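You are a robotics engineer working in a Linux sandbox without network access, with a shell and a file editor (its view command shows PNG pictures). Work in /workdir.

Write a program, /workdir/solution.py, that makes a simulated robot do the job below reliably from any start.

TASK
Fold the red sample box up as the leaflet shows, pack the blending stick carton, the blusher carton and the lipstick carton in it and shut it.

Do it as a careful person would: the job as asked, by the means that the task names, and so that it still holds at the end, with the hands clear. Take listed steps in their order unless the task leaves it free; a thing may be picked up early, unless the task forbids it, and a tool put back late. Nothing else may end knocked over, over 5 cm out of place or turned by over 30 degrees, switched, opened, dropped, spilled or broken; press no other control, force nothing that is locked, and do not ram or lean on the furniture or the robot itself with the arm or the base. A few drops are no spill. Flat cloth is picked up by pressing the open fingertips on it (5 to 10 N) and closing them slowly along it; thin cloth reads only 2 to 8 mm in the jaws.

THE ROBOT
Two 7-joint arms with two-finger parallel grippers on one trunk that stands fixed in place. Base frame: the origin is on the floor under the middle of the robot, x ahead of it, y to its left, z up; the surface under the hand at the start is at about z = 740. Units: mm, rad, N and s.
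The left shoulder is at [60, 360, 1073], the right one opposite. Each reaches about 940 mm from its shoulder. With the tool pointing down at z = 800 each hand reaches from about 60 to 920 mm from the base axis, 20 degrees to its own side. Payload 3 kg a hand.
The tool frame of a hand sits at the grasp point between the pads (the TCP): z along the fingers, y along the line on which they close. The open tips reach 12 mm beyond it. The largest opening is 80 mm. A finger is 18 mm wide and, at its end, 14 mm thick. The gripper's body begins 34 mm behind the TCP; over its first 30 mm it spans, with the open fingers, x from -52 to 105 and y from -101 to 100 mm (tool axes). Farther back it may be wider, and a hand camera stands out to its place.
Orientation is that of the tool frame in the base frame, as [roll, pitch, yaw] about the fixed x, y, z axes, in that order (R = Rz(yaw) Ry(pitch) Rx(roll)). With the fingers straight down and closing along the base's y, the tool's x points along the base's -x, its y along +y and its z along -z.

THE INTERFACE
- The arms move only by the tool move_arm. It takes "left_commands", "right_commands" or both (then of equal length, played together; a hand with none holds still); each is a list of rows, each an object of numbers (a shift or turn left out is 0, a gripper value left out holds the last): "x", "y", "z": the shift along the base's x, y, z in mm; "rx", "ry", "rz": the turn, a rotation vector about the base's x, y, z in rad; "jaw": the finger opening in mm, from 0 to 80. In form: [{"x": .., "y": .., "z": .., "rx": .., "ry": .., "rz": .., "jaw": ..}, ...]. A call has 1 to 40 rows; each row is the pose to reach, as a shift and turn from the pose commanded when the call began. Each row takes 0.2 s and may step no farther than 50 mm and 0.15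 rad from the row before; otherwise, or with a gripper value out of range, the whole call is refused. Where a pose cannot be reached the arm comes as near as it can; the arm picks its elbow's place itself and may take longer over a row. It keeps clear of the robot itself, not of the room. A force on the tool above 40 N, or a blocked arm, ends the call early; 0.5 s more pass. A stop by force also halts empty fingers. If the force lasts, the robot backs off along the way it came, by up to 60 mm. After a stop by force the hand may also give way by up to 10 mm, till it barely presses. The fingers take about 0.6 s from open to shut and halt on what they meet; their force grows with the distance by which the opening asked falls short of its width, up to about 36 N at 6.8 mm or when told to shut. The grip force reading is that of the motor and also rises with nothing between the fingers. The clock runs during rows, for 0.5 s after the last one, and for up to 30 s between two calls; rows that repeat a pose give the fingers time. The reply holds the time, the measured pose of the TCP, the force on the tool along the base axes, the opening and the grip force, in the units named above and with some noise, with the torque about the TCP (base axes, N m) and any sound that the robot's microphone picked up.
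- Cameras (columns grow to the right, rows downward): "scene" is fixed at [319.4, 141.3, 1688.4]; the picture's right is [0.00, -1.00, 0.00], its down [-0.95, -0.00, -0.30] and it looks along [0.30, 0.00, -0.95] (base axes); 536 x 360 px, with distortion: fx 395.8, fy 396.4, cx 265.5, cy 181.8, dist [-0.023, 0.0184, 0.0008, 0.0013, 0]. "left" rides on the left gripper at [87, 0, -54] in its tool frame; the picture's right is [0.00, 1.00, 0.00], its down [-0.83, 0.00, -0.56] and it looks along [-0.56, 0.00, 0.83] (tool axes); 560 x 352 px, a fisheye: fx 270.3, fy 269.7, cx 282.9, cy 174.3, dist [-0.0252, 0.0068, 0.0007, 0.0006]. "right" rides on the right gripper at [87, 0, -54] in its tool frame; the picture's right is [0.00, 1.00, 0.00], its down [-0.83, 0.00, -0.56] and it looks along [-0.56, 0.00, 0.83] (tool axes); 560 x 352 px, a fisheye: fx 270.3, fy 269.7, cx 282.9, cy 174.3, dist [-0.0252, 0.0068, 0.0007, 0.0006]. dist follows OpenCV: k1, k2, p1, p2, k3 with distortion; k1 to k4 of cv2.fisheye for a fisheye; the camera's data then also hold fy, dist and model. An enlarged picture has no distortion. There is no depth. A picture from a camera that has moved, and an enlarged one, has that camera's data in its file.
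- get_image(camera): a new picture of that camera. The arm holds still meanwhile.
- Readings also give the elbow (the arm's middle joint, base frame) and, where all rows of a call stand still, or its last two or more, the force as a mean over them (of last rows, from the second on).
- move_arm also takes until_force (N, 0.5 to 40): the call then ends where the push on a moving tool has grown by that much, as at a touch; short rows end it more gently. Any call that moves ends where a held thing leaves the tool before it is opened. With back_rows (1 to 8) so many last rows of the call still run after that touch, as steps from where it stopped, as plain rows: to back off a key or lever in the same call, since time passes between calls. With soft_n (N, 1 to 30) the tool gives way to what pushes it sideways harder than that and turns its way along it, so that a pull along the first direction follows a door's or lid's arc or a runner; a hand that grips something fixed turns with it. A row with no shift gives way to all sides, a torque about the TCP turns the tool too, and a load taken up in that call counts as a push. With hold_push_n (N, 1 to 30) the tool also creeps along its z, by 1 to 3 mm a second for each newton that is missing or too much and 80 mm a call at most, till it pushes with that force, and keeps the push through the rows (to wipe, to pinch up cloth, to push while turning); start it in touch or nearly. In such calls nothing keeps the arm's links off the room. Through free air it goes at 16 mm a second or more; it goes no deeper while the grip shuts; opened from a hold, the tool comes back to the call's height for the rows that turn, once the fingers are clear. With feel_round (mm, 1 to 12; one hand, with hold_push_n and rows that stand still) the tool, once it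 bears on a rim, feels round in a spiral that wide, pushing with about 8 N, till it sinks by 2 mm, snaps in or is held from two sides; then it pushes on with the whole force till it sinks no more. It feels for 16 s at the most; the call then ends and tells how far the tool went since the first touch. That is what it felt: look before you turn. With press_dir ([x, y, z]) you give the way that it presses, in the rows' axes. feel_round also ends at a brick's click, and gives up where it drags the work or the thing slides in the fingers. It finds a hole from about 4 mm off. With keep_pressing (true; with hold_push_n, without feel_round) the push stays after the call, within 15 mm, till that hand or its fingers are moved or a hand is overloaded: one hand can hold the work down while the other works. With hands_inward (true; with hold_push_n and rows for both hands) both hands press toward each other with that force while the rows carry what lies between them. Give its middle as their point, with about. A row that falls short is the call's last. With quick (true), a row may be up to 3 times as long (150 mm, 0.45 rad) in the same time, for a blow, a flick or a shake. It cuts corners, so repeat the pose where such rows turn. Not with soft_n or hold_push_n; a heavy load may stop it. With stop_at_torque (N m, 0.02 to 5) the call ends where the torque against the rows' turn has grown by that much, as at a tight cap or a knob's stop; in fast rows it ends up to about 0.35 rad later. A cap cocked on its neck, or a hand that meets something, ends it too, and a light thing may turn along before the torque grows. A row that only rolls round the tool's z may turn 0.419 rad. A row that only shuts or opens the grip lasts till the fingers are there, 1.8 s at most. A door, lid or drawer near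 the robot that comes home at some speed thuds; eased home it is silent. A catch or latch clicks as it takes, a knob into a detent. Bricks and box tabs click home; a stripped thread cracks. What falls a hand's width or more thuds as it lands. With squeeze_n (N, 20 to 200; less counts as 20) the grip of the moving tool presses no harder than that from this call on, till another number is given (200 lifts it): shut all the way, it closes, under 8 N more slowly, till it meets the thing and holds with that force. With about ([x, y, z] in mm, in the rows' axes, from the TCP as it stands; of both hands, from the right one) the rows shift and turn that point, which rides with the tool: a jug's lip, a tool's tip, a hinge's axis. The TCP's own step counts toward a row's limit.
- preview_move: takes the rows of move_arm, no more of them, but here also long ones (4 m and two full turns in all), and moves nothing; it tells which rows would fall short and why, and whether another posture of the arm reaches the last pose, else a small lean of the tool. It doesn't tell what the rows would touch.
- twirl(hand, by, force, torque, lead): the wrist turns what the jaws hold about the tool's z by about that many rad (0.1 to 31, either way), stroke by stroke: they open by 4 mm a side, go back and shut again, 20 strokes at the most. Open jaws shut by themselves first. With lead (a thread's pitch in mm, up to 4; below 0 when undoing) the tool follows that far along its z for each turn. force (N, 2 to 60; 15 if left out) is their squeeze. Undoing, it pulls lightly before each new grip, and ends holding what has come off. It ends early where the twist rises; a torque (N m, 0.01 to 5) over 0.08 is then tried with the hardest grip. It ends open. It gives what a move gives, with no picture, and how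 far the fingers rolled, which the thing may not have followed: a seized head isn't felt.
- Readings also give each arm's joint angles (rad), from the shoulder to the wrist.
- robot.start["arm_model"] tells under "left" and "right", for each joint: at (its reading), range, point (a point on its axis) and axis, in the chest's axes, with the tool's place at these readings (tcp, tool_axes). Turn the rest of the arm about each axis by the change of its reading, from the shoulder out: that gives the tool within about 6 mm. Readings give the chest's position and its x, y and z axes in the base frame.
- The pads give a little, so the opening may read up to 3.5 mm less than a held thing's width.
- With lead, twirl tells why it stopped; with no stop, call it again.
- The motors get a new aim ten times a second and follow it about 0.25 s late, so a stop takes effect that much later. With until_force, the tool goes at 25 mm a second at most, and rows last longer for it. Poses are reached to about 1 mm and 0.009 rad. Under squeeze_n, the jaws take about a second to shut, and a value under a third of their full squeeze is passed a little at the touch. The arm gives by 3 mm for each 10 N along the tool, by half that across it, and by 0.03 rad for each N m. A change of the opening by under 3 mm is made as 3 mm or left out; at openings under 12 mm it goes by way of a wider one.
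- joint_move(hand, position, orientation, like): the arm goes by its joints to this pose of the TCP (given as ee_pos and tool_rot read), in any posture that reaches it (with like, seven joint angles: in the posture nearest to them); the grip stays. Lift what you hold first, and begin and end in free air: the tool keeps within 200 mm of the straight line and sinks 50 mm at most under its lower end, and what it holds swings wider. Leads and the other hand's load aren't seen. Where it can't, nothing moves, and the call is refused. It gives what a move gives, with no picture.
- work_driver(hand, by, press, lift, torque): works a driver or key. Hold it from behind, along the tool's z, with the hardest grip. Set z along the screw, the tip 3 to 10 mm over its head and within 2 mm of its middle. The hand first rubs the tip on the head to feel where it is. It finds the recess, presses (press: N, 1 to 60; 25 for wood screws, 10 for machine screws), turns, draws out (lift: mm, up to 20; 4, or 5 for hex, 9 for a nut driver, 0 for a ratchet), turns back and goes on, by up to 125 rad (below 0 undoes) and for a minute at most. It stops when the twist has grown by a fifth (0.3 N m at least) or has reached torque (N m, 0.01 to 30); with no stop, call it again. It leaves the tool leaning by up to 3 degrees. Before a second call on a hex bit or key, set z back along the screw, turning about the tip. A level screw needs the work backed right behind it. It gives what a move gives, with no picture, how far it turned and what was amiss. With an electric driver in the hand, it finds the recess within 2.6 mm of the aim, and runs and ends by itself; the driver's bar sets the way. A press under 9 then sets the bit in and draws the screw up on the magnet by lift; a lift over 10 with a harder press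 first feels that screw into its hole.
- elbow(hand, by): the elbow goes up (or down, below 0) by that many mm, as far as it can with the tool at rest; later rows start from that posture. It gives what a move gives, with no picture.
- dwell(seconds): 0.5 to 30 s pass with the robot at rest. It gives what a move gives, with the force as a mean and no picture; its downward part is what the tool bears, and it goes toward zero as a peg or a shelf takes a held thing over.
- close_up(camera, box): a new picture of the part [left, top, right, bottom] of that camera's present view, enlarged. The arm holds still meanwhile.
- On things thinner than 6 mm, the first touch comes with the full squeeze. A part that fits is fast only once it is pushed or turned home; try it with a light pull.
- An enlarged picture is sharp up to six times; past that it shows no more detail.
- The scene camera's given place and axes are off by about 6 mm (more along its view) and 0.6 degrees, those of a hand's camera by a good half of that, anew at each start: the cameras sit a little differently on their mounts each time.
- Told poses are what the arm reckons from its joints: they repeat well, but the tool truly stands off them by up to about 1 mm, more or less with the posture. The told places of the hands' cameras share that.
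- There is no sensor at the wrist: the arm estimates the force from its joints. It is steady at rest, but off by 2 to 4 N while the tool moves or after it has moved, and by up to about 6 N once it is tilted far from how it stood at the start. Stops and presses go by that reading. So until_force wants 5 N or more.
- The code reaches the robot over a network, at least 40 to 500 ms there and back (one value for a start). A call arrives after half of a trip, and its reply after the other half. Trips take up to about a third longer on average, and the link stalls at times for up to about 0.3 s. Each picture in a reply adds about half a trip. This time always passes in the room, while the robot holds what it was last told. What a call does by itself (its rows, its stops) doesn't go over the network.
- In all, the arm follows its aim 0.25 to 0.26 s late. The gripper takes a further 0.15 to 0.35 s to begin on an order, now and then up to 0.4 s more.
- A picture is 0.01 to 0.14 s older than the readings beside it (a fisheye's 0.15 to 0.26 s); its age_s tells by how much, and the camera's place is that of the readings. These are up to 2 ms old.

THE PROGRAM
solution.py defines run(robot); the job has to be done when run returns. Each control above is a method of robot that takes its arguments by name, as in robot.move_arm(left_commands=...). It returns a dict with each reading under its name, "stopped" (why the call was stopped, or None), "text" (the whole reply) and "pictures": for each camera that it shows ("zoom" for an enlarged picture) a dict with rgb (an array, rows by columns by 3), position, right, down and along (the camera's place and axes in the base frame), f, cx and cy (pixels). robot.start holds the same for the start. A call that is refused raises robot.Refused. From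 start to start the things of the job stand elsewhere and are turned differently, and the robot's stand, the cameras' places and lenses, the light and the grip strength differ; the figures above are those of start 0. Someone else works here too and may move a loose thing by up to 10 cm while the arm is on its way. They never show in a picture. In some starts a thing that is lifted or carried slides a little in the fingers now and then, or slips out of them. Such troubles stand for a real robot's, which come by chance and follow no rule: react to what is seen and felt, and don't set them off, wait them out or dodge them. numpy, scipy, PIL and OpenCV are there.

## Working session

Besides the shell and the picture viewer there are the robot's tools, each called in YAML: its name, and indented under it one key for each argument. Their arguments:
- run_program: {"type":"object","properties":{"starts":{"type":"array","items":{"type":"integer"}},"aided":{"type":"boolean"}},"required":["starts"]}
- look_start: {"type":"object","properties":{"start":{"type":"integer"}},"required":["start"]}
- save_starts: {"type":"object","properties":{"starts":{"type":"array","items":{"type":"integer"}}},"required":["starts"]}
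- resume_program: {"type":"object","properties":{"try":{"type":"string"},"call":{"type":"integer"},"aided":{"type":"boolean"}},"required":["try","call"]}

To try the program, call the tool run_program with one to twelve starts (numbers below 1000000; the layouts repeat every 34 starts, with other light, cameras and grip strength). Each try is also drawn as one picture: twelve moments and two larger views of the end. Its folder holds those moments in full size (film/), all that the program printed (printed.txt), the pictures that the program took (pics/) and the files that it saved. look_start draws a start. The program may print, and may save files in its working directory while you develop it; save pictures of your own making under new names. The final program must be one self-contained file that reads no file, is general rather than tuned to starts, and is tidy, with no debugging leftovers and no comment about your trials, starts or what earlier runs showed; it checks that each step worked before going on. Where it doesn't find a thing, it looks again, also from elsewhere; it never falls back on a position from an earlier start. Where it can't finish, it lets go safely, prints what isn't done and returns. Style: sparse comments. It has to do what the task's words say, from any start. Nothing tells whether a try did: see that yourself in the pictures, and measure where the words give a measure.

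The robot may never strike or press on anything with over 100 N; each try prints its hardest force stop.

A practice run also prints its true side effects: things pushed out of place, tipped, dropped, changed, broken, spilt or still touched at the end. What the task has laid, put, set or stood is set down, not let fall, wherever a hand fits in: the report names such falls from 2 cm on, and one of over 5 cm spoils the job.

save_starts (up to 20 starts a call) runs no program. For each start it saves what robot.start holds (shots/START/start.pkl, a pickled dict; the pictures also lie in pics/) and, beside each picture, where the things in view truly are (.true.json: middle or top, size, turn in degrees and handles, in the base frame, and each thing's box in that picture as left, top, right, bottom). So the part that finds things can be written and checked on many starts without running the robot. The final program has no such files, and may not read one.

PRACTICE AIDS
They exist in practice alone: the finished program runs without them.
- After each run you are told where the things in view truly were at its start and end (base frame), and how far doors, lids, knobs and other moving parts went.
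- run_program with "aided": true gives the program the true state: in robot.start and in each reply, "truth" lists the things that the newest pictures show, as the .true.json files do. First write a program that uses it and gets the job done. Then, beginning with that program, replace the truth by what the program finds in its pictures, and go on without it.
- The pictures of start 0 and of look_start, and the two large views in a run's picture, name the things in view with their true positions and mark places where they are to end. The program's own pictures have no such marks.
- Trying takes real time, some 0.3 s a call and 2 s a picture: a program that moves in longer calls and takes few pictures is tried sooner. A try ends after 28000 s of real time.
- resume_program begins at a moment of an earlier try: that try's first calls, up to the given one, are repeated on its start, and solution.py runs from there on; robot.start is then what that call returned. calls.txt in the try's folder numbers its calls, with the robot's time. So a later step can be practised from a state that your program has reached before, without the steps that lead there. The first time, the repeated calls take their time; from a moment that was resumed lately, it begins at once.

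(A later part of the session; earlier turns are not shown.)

resume_program:
  try: "047_start30"
  call: 222
  aided: true

```text
start 30: the program ran to its end; ended at 547 s after 29 calls; force stops 0; side effects: none; picture: runs/049_start30/film.png
truly, at the start (base frame, mm): red sample box middle [597.0, -58.0, 741.0], turned -93.0 degrees; blending stick carton middle [604.0, 255.0, 750.0], turned -19.0 degrees; red sample box inside top [599.0, -58.0, 743.0], turned -93.0 degrees; blusher carton middle [673.0, -306.0, 749.0], turned -168.0 degrees; lipstick carton middle [579.0, -345.0, 751.0], turned 42.0 degrees; red sample box left front ear middle [523.0, 59.0, 741.0], turned to -0.0 degrees (shut 90.0, open 0.0); red sample box left side middle [603.0, 55.0, 741.0], turned to 0.0 degrees (shut 90.0, open 0.0); gold applicator head middle [607.0, 344.0, 762.0], turned -78.0 degrees; red sample box right front ear middle [511.0, -167.0, 741.0], turned to -0.0 degrees (shut 90.0, open 0.0); red sample box left back ear middle [680.0, 51.0, 741.0], turned to 0.0 degrees (shut 90.0, open 0.0); red sample box right side middle [592.0, -171.0, 741.0], turned to 0.0 degrees (shut 90.0, open 0.0); gold applicator head middle [688.0, 347.0, 762.0], turned -96.0 degrees; gold applicator head middle [605.0, 408.0, 762.0], turned -91.0 degrees; red sample box front wall middle [519.0, -54.0, 741.0], turned to -0.0 degrees (shut 90.0, open 0.0); red sample box wall top middle [494.0, -53.0, 741.0], turned to -0.0 degrees (shut 90.0, open 0.0); red sample box left lid wing middle [756.0, 36.0, 741.0], turned to 0.0 degrees (shut 90.0, open 0.0)
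truly, at the end (base frame, mm): blending stick carton middle [604.0, 255.0, 750.0], turned -19.0 degrees; blusher carton middle [673.0, -306.0, 749.0], turned -168.0 degrees; lipstick carton middle [579.0, -345.0, 751.0], turned 42.0 degrees; red sample box wall top middle [540.0, -78.0, 785.0], turned to 80.0 degrees (shut 90.0, open 0.0); red sample box lid middle [534.0, -17.0, 783.0], turned to 94.0 degrees (shut 90.0, open 0.0); red sample box back wall middle [529.0, 33.0, 763.0], turned to 87.2 degrees (shut 90.0, open 0.0); red sample box lid flap middle [539.0, -69.0, 765.0], turned to 85.6 degrees (shut 90.0, open 0.0); red sample box inner wall middle [539.0, -74.0, 765.0], turned to 98.9 degrees (shut 90.0, open 0.0); red sample box front wall middle [540.0, -81.0, 763.0], turned to 89.4 degrees (shut 90.0, open 0.0); red sample box left side middle [444.0, -33.0, 763.0], turned to 90.1 degrees (shut 90.0, open 0.0); red sample box right side middle [626.0, -16.0, 763.0], turned to 89.6 degrees (shut 90.0, open 0.0); gold applicator head middle [607.0, 344.0, 762.0], turned -78.0 degrees; gold applicator head middle [688.0, 347.0, 762.0], turned -96.0 degrees; gold applicator head middle [605.0, 408.0, 762.0], turned -91.0 degrees; gold applicator head middle [692.0, 409.0, 762.0], turned -100.0 degrees
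truly, parts that move: red sample box left front ear turns from 90 (shut) to 0 (open) degrees: -0 at the start, -0 to -0 on the way, -0 at the end; red sample box left side turns from 90 (shut) to 0 (open) degrees: 0 at the start, 0 to 90.1 on the way, 90.1 at the end; red sample box right front ear turns from 90 (shut) to 0 (open) degrees: -0 at the start, -0 to -0 on the way, -0 at the end; red sample box left back ear turns from 90 (shut) to 0 (open) degrees: 0 at the start, 0 to 94.5 on the way, 89.6 at the end; red sample box right side turns from 90 (shut) to 0 (open) degrees: 0 at the start, 0 to 89.6 on the way, 89.6 at the end; red sample box front wall turns from 90 (shut) to 0 (open) degrees: -0 at the start, -0 to 90.1 on the way, 89.4 at the end; red sample box wall top turns from 90 (shut) to 0 (open) degrees: -0 at the start, -0 to 80 on the way, 80 at the end; red sample box left lid wing turns from 90 (shut) to 0 (open) degrees: 0 at the start, 0 to 96.5 on the way, 96.5 at the end
[held] F:e[0,-1,5]F[-2,1,12] L:e[0,0,0]F[2,0,1] bw=47 fw=89 iw=99 lbe=90 lf=60 llw=96 ls=90 rbe=92 rlw=95 rs=89 wt=80 box[0,0,2] 6 t0
[bent] F:e[1,-1,5]F[1,-1,11] L:e[0,1,0]F[2,1,2] bw=91 fw=89 iw=99 l=62 lbe=91 lf=60 llw=96 ls=90 rbe=92 rlw=95 rs=89 wt=80 box[1,1,2] 6 t0
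[free] F:e[1,-1,5]F[0,-2,11] bw=50 fw=89 iw=99 l=33 lbe=90 lf=60 llw=96 ls=90 rbe=92 rlw=95 rs=89 wt=80 box[1,1,1] 6 t0
[up] F:e[1,-1,5]F[-1,-4,11] L:e[0,2,1]F[1,8,3] bw=91 fw=90 iw=99 l=43 lbe=93 lf=60 llw=96 ls=90 rbe=93 rlw=95 rs=89 wt=80 box[1,0,3] 5 t1
[flat] F:e[1,-1,5]F[1,-3,10] L:e[0,0,6]F[0,5,18] bw=91 fw=89 l=46 lbe=94 lf=60 llw=96 ls=90 rbe=95 rlw=95 rs=89 wt=80 box[1,0,1] 5 t0
[ready] L:e[1,-1,6]F[1,2,17] bw=91 fw=89 l=46 lbe=94 lf=60 llw=96 ls=90 rbe=94 rlw=95 rs=89 wt=80 box[2,0,1] 5 t0
[on] F:e[0,0,1]F[2,1,2] L:e[1,-1,6]F[1,2,16] bw=91 fw=89 l=55 lbe=91 lf=65 llw=96 ls=90 rbe=93 rlw=95 rs=89 wt=80 box[2,-1,1] 5 t0
[58 75] F:e[0,0,1]F[1,0,2] L:e[1,0,6]F[0,2,13] bw=91 fw=89 l=58 lbe=90 lf=78 llw=96 ls=90 rbe=93 rlw=95 rs=89 wt=80 box[2,-1,1] 5 t0
[61 90] F:e[0,0,1]F[1,-3,2] L:e[1,0,6]F[-2,3,14] bw=90 fw=89 l=62 lbe=90 lf=95 llw=96 ls=90 rbe=93 rlw=95 rs=89 wt=80 box[2,-1,1] 5 t0
[65 105] F:e[1,-2,1]F[1,-4,0] L:e[1,0,6]F[1,5,14] bw=90 fw=89 l=66 lbe=90 lf=108 llw=96 ls=90 rbe=93 rlw=95 rs=89 wt=80 box[2,0,1] 5 t0
[71 106] F:e[1,-1,0]F[1,-4,1] L:e[2,0,6]F[0,3,15] bw=90 fw=89 l=71 lbe=90 lf=110 llw=96 ls=90 rbe=93 rlw=95 rs=89 wt=80 box[2,0,1] 5 t0
[76 104] F:e[0,-1,0]F[1,-3,1] L:e[2,0,7]F[-1,3,19] bw=91 fw=89 l=74 lbe=90 lf=109 llw=96 ls=90 rbe=93 rlw=95 rs=89 wt=80 box[2,0,1] 5 t0
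[in] F:e[0,0,0]F[2,1,-2] L:e[2,-1,7]F[1,2,17] bw=91 fw=89 iw=99 l=74 lbe=90 lf=99 llw=96 ls=90 rbe=93 rlw=95 rs=89 wt=80 box[2,-1,1] 5 t0
[pressed] F:e[0,0,1]F[2,2,2] L:e[2,-2,6]F[3,0,15] bw=90 fw=89 iw=99 l=92 lbe=90 lf=88 llw=96 ls=90 rbe=94 rlw=95 rs=89 wt=80 box[2,-1,1] 5 t0
[eased] F:e[0,0,1]F[1,1,-1] L:e[1,-2,6]F[2,1,15] bw=90 fw=89 iw=99 l=93 lbe=90 lf=87 llw=96 ls=90 rbe=92 rlw=95 rs=90 wt=80 box[2,-2,1] 5 t0
[free] bw=87 fw=89 iw=99 l=94 lbe=90 lf=86 llw=96 ls=90 rbe=90 rlw=95 rs=90 wt=80 box[2,-2,1] 6 t0
[end] F:e[0,0,0]F[1,1,0] L:e[0,-1,0]F[1,0,0] bw=87 fw=89 iw=99 l=94 lbe=90 lf=86 llw=96 ls=90 rbe=90 rlw=95 rs=90 wt=80 box[2,-2,1] 6 t0
```

```bash
cd /workdir; cat dev/x1.py; cat dev/mk.sh
```

```text
import numpy as np
from scipy.spatial.transform import Rotation as Rot

TABLE=740.
CARD=2.8
def V(*a): return np.array(a,float)
def Rx(a): return Rot.from_euler('x',a,degrees=True).as_matrix()
def Ry(a): return Rot.from_euler('y',a,degrees=True).as_matrix()
def Rz(a): return Rot.from_euler('z',a,degrees=True).as_matrix()
def cos(a): return np.cos(np.radians(a))
def sin(a): return np.sin(np.radians(a))
def wrap(a,span=360): return (a+span/2)%span-span/2
DOWN=np.diag([-1.,1,-1])
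def tool(yaw,to_x=0,to_y=0): return Rx(-to_y)@Ry(to_x)@Rz(yaw)@DOWN
TIP=np.array([(x,y,12) for x in (-6,6) for y in (0,13.5)]+[(x,y,9) for x in (-9,9) for y in (0,14.5)],float)
def shut(pt,R):
    """shut fingers, tip centre over pt, lowest point at its height"""
    low=min((np.vstack([TIP,TIP*V(1,-1,1)])@R.T)[:,2]); c=R@V(0,0,12)
    return V(pt[0]-c[0],pt[1]-c[1],pt[2]-low),R,0
def pad(pt,R,jaw,way):
    """the lower edge of the pad of the finger on the side 'way' at pt"""
    s=np.sign(R[:,1]@V(*way)); c=R@V(0,s*jaw/2,12)
    low=min(((TIP[TIP[:,1]==0]+V(0,s*jaw/2,0))@R.T)[:,2])
    return V(pt[0]-c[0],pt[1]-c[1],pt[2]-low),R,jaw
def up(w,dz): return w[0]+V(0,0,dz),w[1],w[2]

class Short(Exception): pass
class Bot:
    def __init__(s,robot):
        s.robot=robot; s.r=robot.start; s.cmd={}; s.T={}
        for h in ('left','right'): s.sync(h)
        s.frame(0,0,0,1); s.note(s.r)
    def note(s,r):
        s.n=getattr(s,'n',-1)+1
        if 'left_joint angles' in r:
            import json
            open('log.jsonl','a').write(json.dumps({'n':s.n,'tag':getattr(s,'tag',''),**{k:np.array(v).tolist() for k,v in r.items() if k.startswith(('left_','right_','clock'))},'truth':r.get('truth')})+'\n')
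        if 'truth' in r:
            t=r['truth']; t=t['things'] if isinstance(t,dict) else t
            s.T={(''.join(w[0] for w in x['name'][14:].split()) or 'box') if x['name'].startswith('red sample box') else x['name']:x for x in t}
    def frame(s,x,y,yaw,m):
        s.o=V(x,y,TABLE); s.m=m; s.M=np.diag([1.,m,1]); s.A=Rz(yaw)@s.M
        s.H={'F':'right','L':'left'} if m>0 else {'F':'left','L':'right'}
    def pose(s,h): return np.array(s.r[h+'_ee_pos'],float),Rot.from_euler('xyz',s.r[h+'_tool_rot']).as_matrix()
    def sync(s,h): s.cmd[h]=s.pose(h)
    def now(s,k):
        p,R=s.cmd[s.H[k]]; return s.A.T@(p-s.o),s.A.T@R@s.M,None
    def force(s,k): return s.A.T@np.array(s.r[s.H[k]+'_wrist_force'])
    def move(s,F=None,L=None,step=40,turn=0.13,**kw):
        paths={s.H[k]:[(s.o+s.A@p,s.A@R@s.M,j) for p,R,j in w] for k,w in (('F',F),('L',L)) if w}
        n=max(map(len,paths.values()))
        cur={h:s.cmd[h] for h in paths}; rows={h:[] for h in paths}
        for i in range(n):
            k=1; seg={}
            for h in paths:
                p,R,j=paths[h][min(i,len(paths[h])-1)]
                rv=Rot.from_matrix(R@cur[h][1].T).as_rotvec()
                k=max(k,int(np.ceil(np.linalg.norm(p-cur[h][0])/step)),int(np.ceil(np.linalg.norm(rv)/turn))); seg[h]=(p,R,j,rv)
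            for h in paths:
                p,R,j,rv=seg[h]
                for m in range(1,k+1): rows[h].append((cur[h][0]+(p-cur[h][0])*m/k,Rot.from_rotvec(rv*m/k).as_matrix()@cur[h][1],j))
                cur[h]=(p,R)
        import re
        for h in s.cmd:
            if h not in rows: rows[h]=[(*s.cmd[h],None)]*len(next(iter(rows.values())))
        active=set(paths)
        while rows['left']:
            args={}
            for h in active:
                p0,R0=s.cmd[h]; out=[]
                for p,R,j in rows[h][:40]:
                    row=dict(zip(('x','y','z','rx','ry','rz'),[float(v) for v in (*(p-p0),*Rot.from_matrix(R@R0.T).as_rotvec())]))
                    if j is not None: row['jaw']=float(j)
                    out.append(row)
                args[h+'_commands']=out
            s.r=s.robot.move_arm(**args,**kw); s.note(s.r); why=s.r['stopped']
            for h in active: s.cmd[h]=rows[h][:40][-1][:2]
            extra=[l for l in s.r['text'].split('\n') if not l.startswith(('left_','right_','clock','chest','left joints','right joints','stop'))]
            if extra: print('TEXT',extra)
            if why or 'hold_push_n' in kw:
                for h in (rows if why else paths): s.sync(h)
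            if why:
                print('STOP',why[:90])
                if 'left the tool' in why:
                    i=max(int(re.search(r'row (\d+)',why).group(1))-2,0); active=set(rows)
                    rows={h:rows[h][i:] for h in rows}; continue
                if 'until_force' not in kw: s.show('stopped'); s.pic('scene'); raise Short()
                break
            rows={h:rows[h][40:] for h in rows}
            for h in paths:
                if np.linalg.norm(s.pose(h)[0]-s.cmd[h][0])>20: s.show('short'); s.pic('scene'); raise Short()
        return s.r
    def wait(s,t): s.r=s.robot.dwell(seconds=t); s.note(s.r)
    def pic(s,cam,box=None):
        cam=s.H.get(cam,cam)
        r=s.robot.get_image(camera=cam) if box is None else s.robot.close_up(camera=cam,box=[int(v) for v in box])
        s.note(r); return r['pictures'][cam if box is None else 'zoom']
    def show(s,tag,cam=None):
        if cam: s.pic(cam)
        o=f"[{tag}]"
        for k in 'FL':
            h=s.H[k]; f=s.force(k)
            if np.abs(f).max()>0.9: o+=f" {k}:e{(s.A.T@(s.pose(h)[0]-s.cmd[h][0])).round().astype(int).tolist()}F{f.round().astype(int).tolist()}"
        o+=' '+' '.join(f"{k}={v['now']:.0f}" for k,v in sorted(s.T.items()) if abs(v.get('now',0))>1.4)
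        if 'box' in s.T:
            t=s.T['box']; o+=f" box{(s.A.T@(V(*t['centre'])-s.o)).round().astype(int).tolist()} {t['yaw']:.0f} t{t['tilt']}"
        print(o.replace(', ',','))
    def true_pose(s):
        """base centre and yaw, from the pivots where they are listed"""
        t=s.T['box']; return V(*t['centre'][:2]),t['yaw']
    def locate(s):
        c,yaw=s.true_pose(); m=1 if abs(wrap(yaw))<90 else -1
        s.frame(*c,wrap(yaw,180),m)

    def posture(s,k,w,like):
        h=s.H[k]; p,R=s.o+s.A@w[0],s.A@w[1]@s.M
        s.r=s.robot.joint_move(hand=h,position=p.tolist(),orientation=Rot.from_matrix(R).as_euler('xyz').tolist(),like=like); s.note(s.r); s.cmd[h]=(p,R)
    def joints(s): print('   q',*[k+str(np.round(s.r[s.H[k]+'_joint angles'],2).tolist()).replace(' ','') for k in 'FL'])
def touching(pt,normal,R):
    """shut fingers whose tip just touches, at pt, the face with that outward normal"""
    pts=np.vstack([TIP,TIP*V(1,-1,1)])@R.T; c=R@V(0,0,12)
    return V(*pt)-c+normal*(c@normal-min(pts@normal)),R,0
#!/bin/bash
# usage: dev/mk.sh <<EOF ... body of run(); builds solution.py from dev/x1.py + dev/steps.py
cd /workdir; cat dev/x1.py dev/steps.py > solution.py
echo "def run(robot):
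    b=Bot(robot)
    try: body(b)
    except Short: pass
def body(b):" >> solution.py
sed 's/^/    /' >> solution.py
python3 -m py_compile solution.py
```

```bash
cd /workdir; cat dev/steps.py
```

```text
def turn_blank(b,goal,goal_yaw,z=1.0):
    for _ in range(7):
        b.pic('scene'); c,yaw=b.true_pose(); err=wrap(goal_yaw-yaw)
        print('blank',c,yaw)
        if abs(err)<2.5 and np.linalg.norm(c-goal)<6: return
        d=np.clip(err*1.35,-60,60); mid=c+(Rz(yaw)@V(0,20,0))[:2]; end=goal+(Rz(goal_yaw)@V(0,20,0))[:2]
        share=1 if abs(err)<=45 else 0.5
        b.frame(0,0,0,1)
        def at(t,z):
            o=mid+(end-mid)*share*t; u=(Rz(d*(t-.5))@V(0,105,0))[:2]
            return shut((*(o-u),z),tool(90,0,-10)),shut((*(o+u),z),tool(-90,0,10))
        def go(ws,**kw): b.move(F=[w[0] for w in ws],L=[w[1] for w in ws],**kw)
        go([at(0,50),at(0,8)]); go([at(0,z)],step=2.5)
        try: go([at(t,z) for t in np.linspace(0,1,7)[1:]],step=6)
        except Short: pass
        b.move(F=[up(b.now('F'),40)],L=[up(b.now('L'),40)],step=15)
OUT=[-0.55,1.1,0.95,2.0,-1.15,0.5,-0.5]
def hold(b,k,pt,R,depth=6.5,like=OUT):
    b.posture(k,shut((*pt,55),R),like); b.move(**{k:[shut((*pt,8),R)]},step=25); b.move(**{k:[shut((*pt,CARD-depth),R)]},step=2.5)
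def corner(r,a): return r*cos(a)+1.4*sin(a),1.4+r*sin(a)-1.4*cos(a)
def prise(b,k,at,r,push=6,to=26):
    """lifts a flat panel's edge by the pad's friction, so that it stays a little off the table"""
    b.move(**{k:[at(r+4,6)]},step=25)
    b.move(**{k:[at(r+4,-2),at(r-push,-2)]+[at(corner(r,a)[0]-push*cos(a),corner(r,a)[1]) for a in np.linspace(0,to,7)]},step=1.5); b.show('prised')
    b.move(**{k:[at(r+7,corner(r,to)[1]),at(r+5,6)]},step=8); b.show('set')
def fold_over(b,k,at,r,peak,push=6,below=5,wait=8):
    grip=r-10
    way=[at(r+4,0),at(r-push,0)]+[at(corner(r,a)[0]-push*cos(a),corner(r,a)[1]-below) for a in np.linspace(12,60,7)]
    b.move(**{k:way},step=2.5); b.show('60')
    b.move(**{k:[at(grip*cos(a)+1.4*sin(a),1.4+grip*sin(a)-1.4*cos(a)) for a in np.arange(peak,85,-10)[::-1]]},step=4); b.wait(wait); b.show('peak')
    b.move(**{k:[at(8,grip+3),at(r-10,r-3),at(r-10,r+30)]},step=15); b.show('rest')
def side_up(b,s,peak=158):
    hold(b,'F',(-35*s,-34),tool(90,0,-25))
    R=tool(-90,2.7*s,0)
    def at(d,z): return pad((s*(91.5+d),32,z),R,60,(s,0,0))
    b.move(L=[pad((s*141,100,70),R,60,(s,0,0))]); b.posture('L',at(49,55),OUT); b.pic('L'); b.locate()
    prise(b,'L',at,43.2); fold_over(b,'L',at,43.2,peak)
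    b.move(L=[pad((s*120,110,80),R,60,(s,0,0))],F=[up(b.now('F'),60)],step=15)
def take_side(b,k,s,y,lean):
    f=1 if k=='L' else -1
    R=tool(-90*f,2*s,lean*f); p=V(s*92.5,y,31)
    b.move(**{k:[(p+V(0,f*15,65),R,40)]}); b.posture(k,(p+V(0,0,45),R,40),OUT); b.move(**{k:[(p,R,40)]},step=15); b.move(**{k:[(p,R,0)]},squeeze_n=200)
def leave_side(b,k):
    p,R,_=b.now(k); b.move(**{k:[(p,R,30)]}); b.move(**{k:[(p+V(0,0,50),R,30)]},step=20)
def ear_in(b,k,s,f,peak=170):
    """s: which side; f: -1 front, 1 back"""
    R=tool(-90*f,0,13*f)
    def at(a,z=20,r=31):
        off=1.4+21.5*abs(cos(a))+10*abs(sin(a))
        return shut((s*(91.5-r*sin(a)+off*cos(a)),f*(53.2+r*cos(a)+off*sin(a)),z),R)
    b.move(**{k:[at(-55,80)]}); b.posture(k,at(-55,60),OUT); b.move(**{k:[at(-55)]},step=20)
    b.move(**{k:[at(a) for a in np.linspace(-55,peak,15)]},step=8); b.wait(3); b.show('ear peak')
    b.move(**{k:[at(120),at(80),at(75,65)]},step=15); b.show('ear rest')
def rock(b,k,f,angle):
    """tips the tray, held by a side, over its front or back crease"""
    p,R,_=b.now(k); pivot=V(0,f*56.5,1.4)
    def at(a): T=Rx(-f*a); return pivot+T@(p-pivot),T@R,None
    b.move(**{k:[at(a) for a in np.linspace(0,angle,8)]},turn=0.08); b.wait(3); b.show('rocked')
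    b.move(**{k:[at(a) for a in np.linspace(angle,0,8)]},turn=0.1)
def front_ears(b):
    for s in (1,-1):
        take_side(b,'L',s,41,20); ear_in(b,'F',s,-1)
        if s<0:
            p,R,_=b.now('L'); b.move(L=[(p,R,22)]); w=V(p[0],-15,31),tool(-90,2*s,18)
            b.move(F=[shut((0,-300,170),tool(90,0,-15))],L=[(*w,22)]); b.move(L=[(*w,0)]); rock(b,'L',-1,44)
        leave_side(b,'L'); b.show('let go')
def by(local,pt,R,jaw=0):
    """the pose that brings this point of the tool to pt"""
    return V(*pt)-R@V(*local),R,jaw
def front_up(b):
    hold(b,'L',(0,44),tool(-90,0,25),5.5)
    R=tool(90,0,-25)
    def at(y,z): return by((-9,0,9),(0,y,z),R)
    b.move(F=[at(-160,80)]); b.posture('F',at(-155,50),OUT); b.pic('F')
    b.move(F=[at(-152,11)],step=15)
    b.move(F=[at(-137,11),at(-131,24)],step=3); b.show('25')
    b.move(F=[at(-112,49),at(-85,62),at(-66,60),at(-54,57)],step=5); b.wait(4); b.show('up')
    b.move(F=[at(-100,60),at(-135,66),at(-150,100)],step=15); b.show('rest')
def crease_top(b):
    def at(wall,top,jaw,out=14):
        p=V(0,-56.5,1.4)+43*V(0,-cos(wall),sin(wall))+out*V(0,-cos(top),sin(top))
        return p,tool(0,0,top-90),jaw
    b.posture('F',at(58,62,44,85),OUT); b.move(F=[at(58,62,44,25)],step=15); b.move(F=[at(58,62,44)],step=4); b.move(F=[at(58,62,0)],squeeze_n=200); b.show('gripped','F')
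    b.move(F=[at(54,83,0,12),at(42,87,0,13),at(22,90,0)],turn=0.08,step=5); b.wait(3); b.show('twisted','F')
    b.move(F=[at(42,84,0)],step=10); b.move(F=[at(42,84,30)]); b.move(F=[at(42,80,30,75)],step=15); b.show('creased')
def roll_in(b):
    def at(y,z,lean=32,jaw=40,back=0): return by((0,jaw/2+back,12),(0,y,z),tool(0,0,-lean),jaw)
    def heel(y,z): return at(y,z,back=13.5)
    b.move(F=[heel(-112,105),heel(-108,70)],step=20)
    b.move(F=[heel(-88,74),heel(-63,81),heel(-41,79)],step=6); b.show('a')
    b.move(F=[heel(-25,67)],step=4); b.show('b')
    b.move(F=[at(-32.5,52),at(-31,43)],step=3); b.show('level','F')
    b.move(F=[at(-31,35,28,34)],step=2,turn=0.04); b.show('110')
    b.move(F=[at(-34,29,28,28)],step=2,turn=0.04); b.show('130','F')
    b.move(L=[up(b.now('L'),12),shut((0,125,70),tool(-90,0,25))],step=15)
    def snug(y,z,lean,slack): return at(y,z,lean,(y+57.9)/cos(lean)+slack)
    b.move(F=[snug(-31,27,20,2),snug(-30,22,0,1),snug(-31,9,0,1)],step=2.5,turn=0.06); b.show('low')
    def low(lean): return by((0,0,12),(0,-52.5,9),tool(0,0,lean))
    b.move(F=[low(0)],squeeze_n=200,step=1.5)
    for _ in range(6):
        b.move(F=[low(5),low(-3),low(0)],turn=0.04); w=b.r[b.H['F']+'_gripper_width']; b.show(f'pinch {w}')
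        if w<11.5: break
        b.wait(2)
    p,R,_=b.now('F'); b.move(F=[(p,R,60)]); b.move(F=[up(b.now('F'),60)],step=20); b.show('rolled','F')
def back_ears(b):
    R=tool(90,0,-20); b.posture('F',shut((0,-50,80),R),OUT); b.move(F=[shut((0,-47,52),R)],step=15); b.move(F=[shut((0,-47,39.5),R)],step=2.5); b.show('held')
    for s in (1,-1): ear_in(b,'L',s,1)
    b.move(F=[up(b.now('F'),40)],step=15)
def wing_in(b,s,peak=165):
    b.move(F=[shut((0,-20,120),tool(90,0,-10))])
    hold(b,'L',(-30*s,193),tool(-90,0,25))
    def at(d,z):
        k=np.clip((28-d)/28,0,1)
        return pad((s*(87+d),154-12*k,z),tool(90,2.7*s,-10*k),60,(s,0,0))
    b.posture('F',at(41,55),OUT); b.pic('F')
    prise(b,'F',at,35); fold_over(b,'F',at,35,peak)
    b.move(L=[up(b.now('L'),60)],F=[up(b.now('F'),30)],step=15)
def tip_up(b,k,y,angle,wait=3,then=None):
    p,R,_=b.now(k); pivot=V(0,y,1.4)
    def at(a): T=Rx(-np.sign(y)*a); return pivot+T@(p-pivot),T@R,None
    b.move(**{k:[at(a) for a in np.linspace(0,angle,10)]},turn=0.08,step=20); b.wait(wait); b.show('tipped')
    if then: then()
    b.move(**{k:[at(a) for a in np.linspace(angle,0,10)]},turn=0.1,step=20)
def flap_in(b):
    hold(b,'L',(-10,217),tool(-90,0,25),5)
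    R=tool(90,0,-28); p=V(-92.5,20,31)
    b.posture('F',(p+V(0,0,45),R,40),OUT); b.move(F=[(p+V(0,0,45),R,40)]); b.move(F=[(p,R,40)],step=15); b.move(F=[(p,R,0)],squeeze_n=200)
    tip_up(b,'F',203,50,then=lambda: b.move(L=[up(b.now('L'),10),shut((0,300,30),tool(-90,0,25))],step=15)); b.show('down')
    tip_up(b,'F',56.5,42); leave_side(b,'F'); b.show('let go','F'); b.locate()
    R=tool(90,0,-22)
    b.move(F=[shut((-20,100,110),R)]); b.posture('F',shut((-20,138,70),R),OUT); b.move(F=[shut((-20,142,8),R)],step=8); b.move(F=[shut((-20,142,-3),R)],step=2.5); b.show('held','F')
    def at(y,z,lean=20): return by((-9,0,9),(35,y,z),tool(-90,0,lean))
    b.move(L=[at(250,40),at(245,9)],step=15)
    b.move(L=[at(232,9),at(225,14),at(213,20)],step=2.5); b.show('60')
    b.move(L=[at(198,25)],step=3); b.wait(8); b.show('peak')
    b.move(L=[at(225,25),at(260,50,25)],step=15); b.show('rest')
    b.move(F=[up(b.now('F'),70)],step=10); b.show('end','F')
def lid_way(a0,a1):
    R=tool(-90,0,25); way=[]
    for a in np.linspace(a0,a1,9):
        end=V(56.5+147*cos(a)+1.4*sin(a),1.4+147*sin(a)-1.4*cos(a)); d=min(a,65)
        way.append(by((-9,0,9),(0,*(end-17*V(cos(max(a,65)),sin(max(a,65))))),R))
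    return way
def back_up(b):
    hold(b,'F',(0,-8),tool(90,0,-25),5.5)
    way=lid_way(13,95); w=way[0]
    b.posture('L',(w[0]+V(0,35,50),w[1],0),OUT); b.move(L=[(w[0]+V(0,25,0),w[1],0)],step=20); b.move(L=way,step=8); b.wait(6); b.show('up','F')
    b.move(L=lid_way(90,40)+[(lid_way(40,40)[0][0]+V(0,30,0),w[1],0)],step=15); b.show('rest')
    b.move(F=[up(b.now('F'),70)],step=15)
def on_lid(wall,lid,u,out=0):
    a=wall+lid; n=1.4+out
    return V(0,56.5+43.2*cos(wall)+u*cos(a)+n*sin(a),1.4+43.2*sin(wall)+u*sin(a)-n*cos(a))
def close_lid(b):
    R=tool(90,0,-40)
    b.move(F=[shut((0,-60,80),R),shut((0,-60,47),R)],step=15); b.move(F=[shut((0,-60,33),R)],step=2); b.show('held')
    R=tool(-90,0,25)
    def at(a,u=75): return by((-8,0,10),on_lid(90,a,u,.5),R)
    b.move(L=lid_way(42,90)+[at(15,83),at(30,78),at(45),at(61)],step=8); b.wait(4); b.show('bent')
    b.move(L=[at(45),at(35),by((-8,0,10),on_lid(70,30,75),R),by((-8,0,10),on_lid(45,28,75,10),R)],step=15); b.show('free')
    def heel(wall,lid,out=0,lean=43): return by((-8,0,10),on_lid(wall,lid,10,out),tool(-90,0,lean))
    b.move(L=[heel(45,36,12)],step=20); b.move(L=[heel(50,37),heel(70,37),heel(90,40)],step=4); b.show('up')
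    def flat(lid): return up(by((-2,0,12),V(0,57.6,45.6),tool(-90,0,90-lid)),-6.5)
    b.move(L=[flat(48)],step=2); b.show('flat','F')
    b.move(F=[shut((0,-68,55),tool(90,0,-40)),shut((0,-120,85),tool(90,0,-25))],step=10)
    def horn(a,f,out=0,r=20):
        n=2.2+out
        return by((-7.5,0,10.5),(0,56.5-103.2*sin(a)-r*sin(a+f)+n*cos(a+f),44.6+103.2*cos(a)+r*cos(a+f)+n*sin(a+f)),tool(90,0,-8))
    b.move(F=[horn(45,60,15,70),horn(36,60,5)],step=20); b.show('ready')
    b.move(F=[horn(45,60),horn(56,62)],step=4); b.show('on')
    for a,f,o in ((58,75,-.5),(61,90,-1),(65,105,-1.5),(71,106,-1.5),(76,104,-1.5)):
        b.move(F=[horn(a,f,o)],L=[flat(a)],step=2.5); b.show(f'{a} {f}')
    b.pic('F'); p,R2,_=b.now('F')
    b.move(F=[(p+V(0,-20,3),R2,0),(p+V(0,-20,40),R2,0)],step=5); b.show('in','F')
    R=tool(90,0,-15)
    b.move(F=[shut((0,-27,85),R)],step=10); b.move(F=[shut((0,-32,42),R)],step=3); b.show('pressed'); b.wait(5)
    b.move(F=[up(b.now('F'),40)],step=4); b.show('eased','F'); b.move(L=[up(b.now('L'),40)],step=4); b.show('free'); b.wait(20); b.show('end','F')
```

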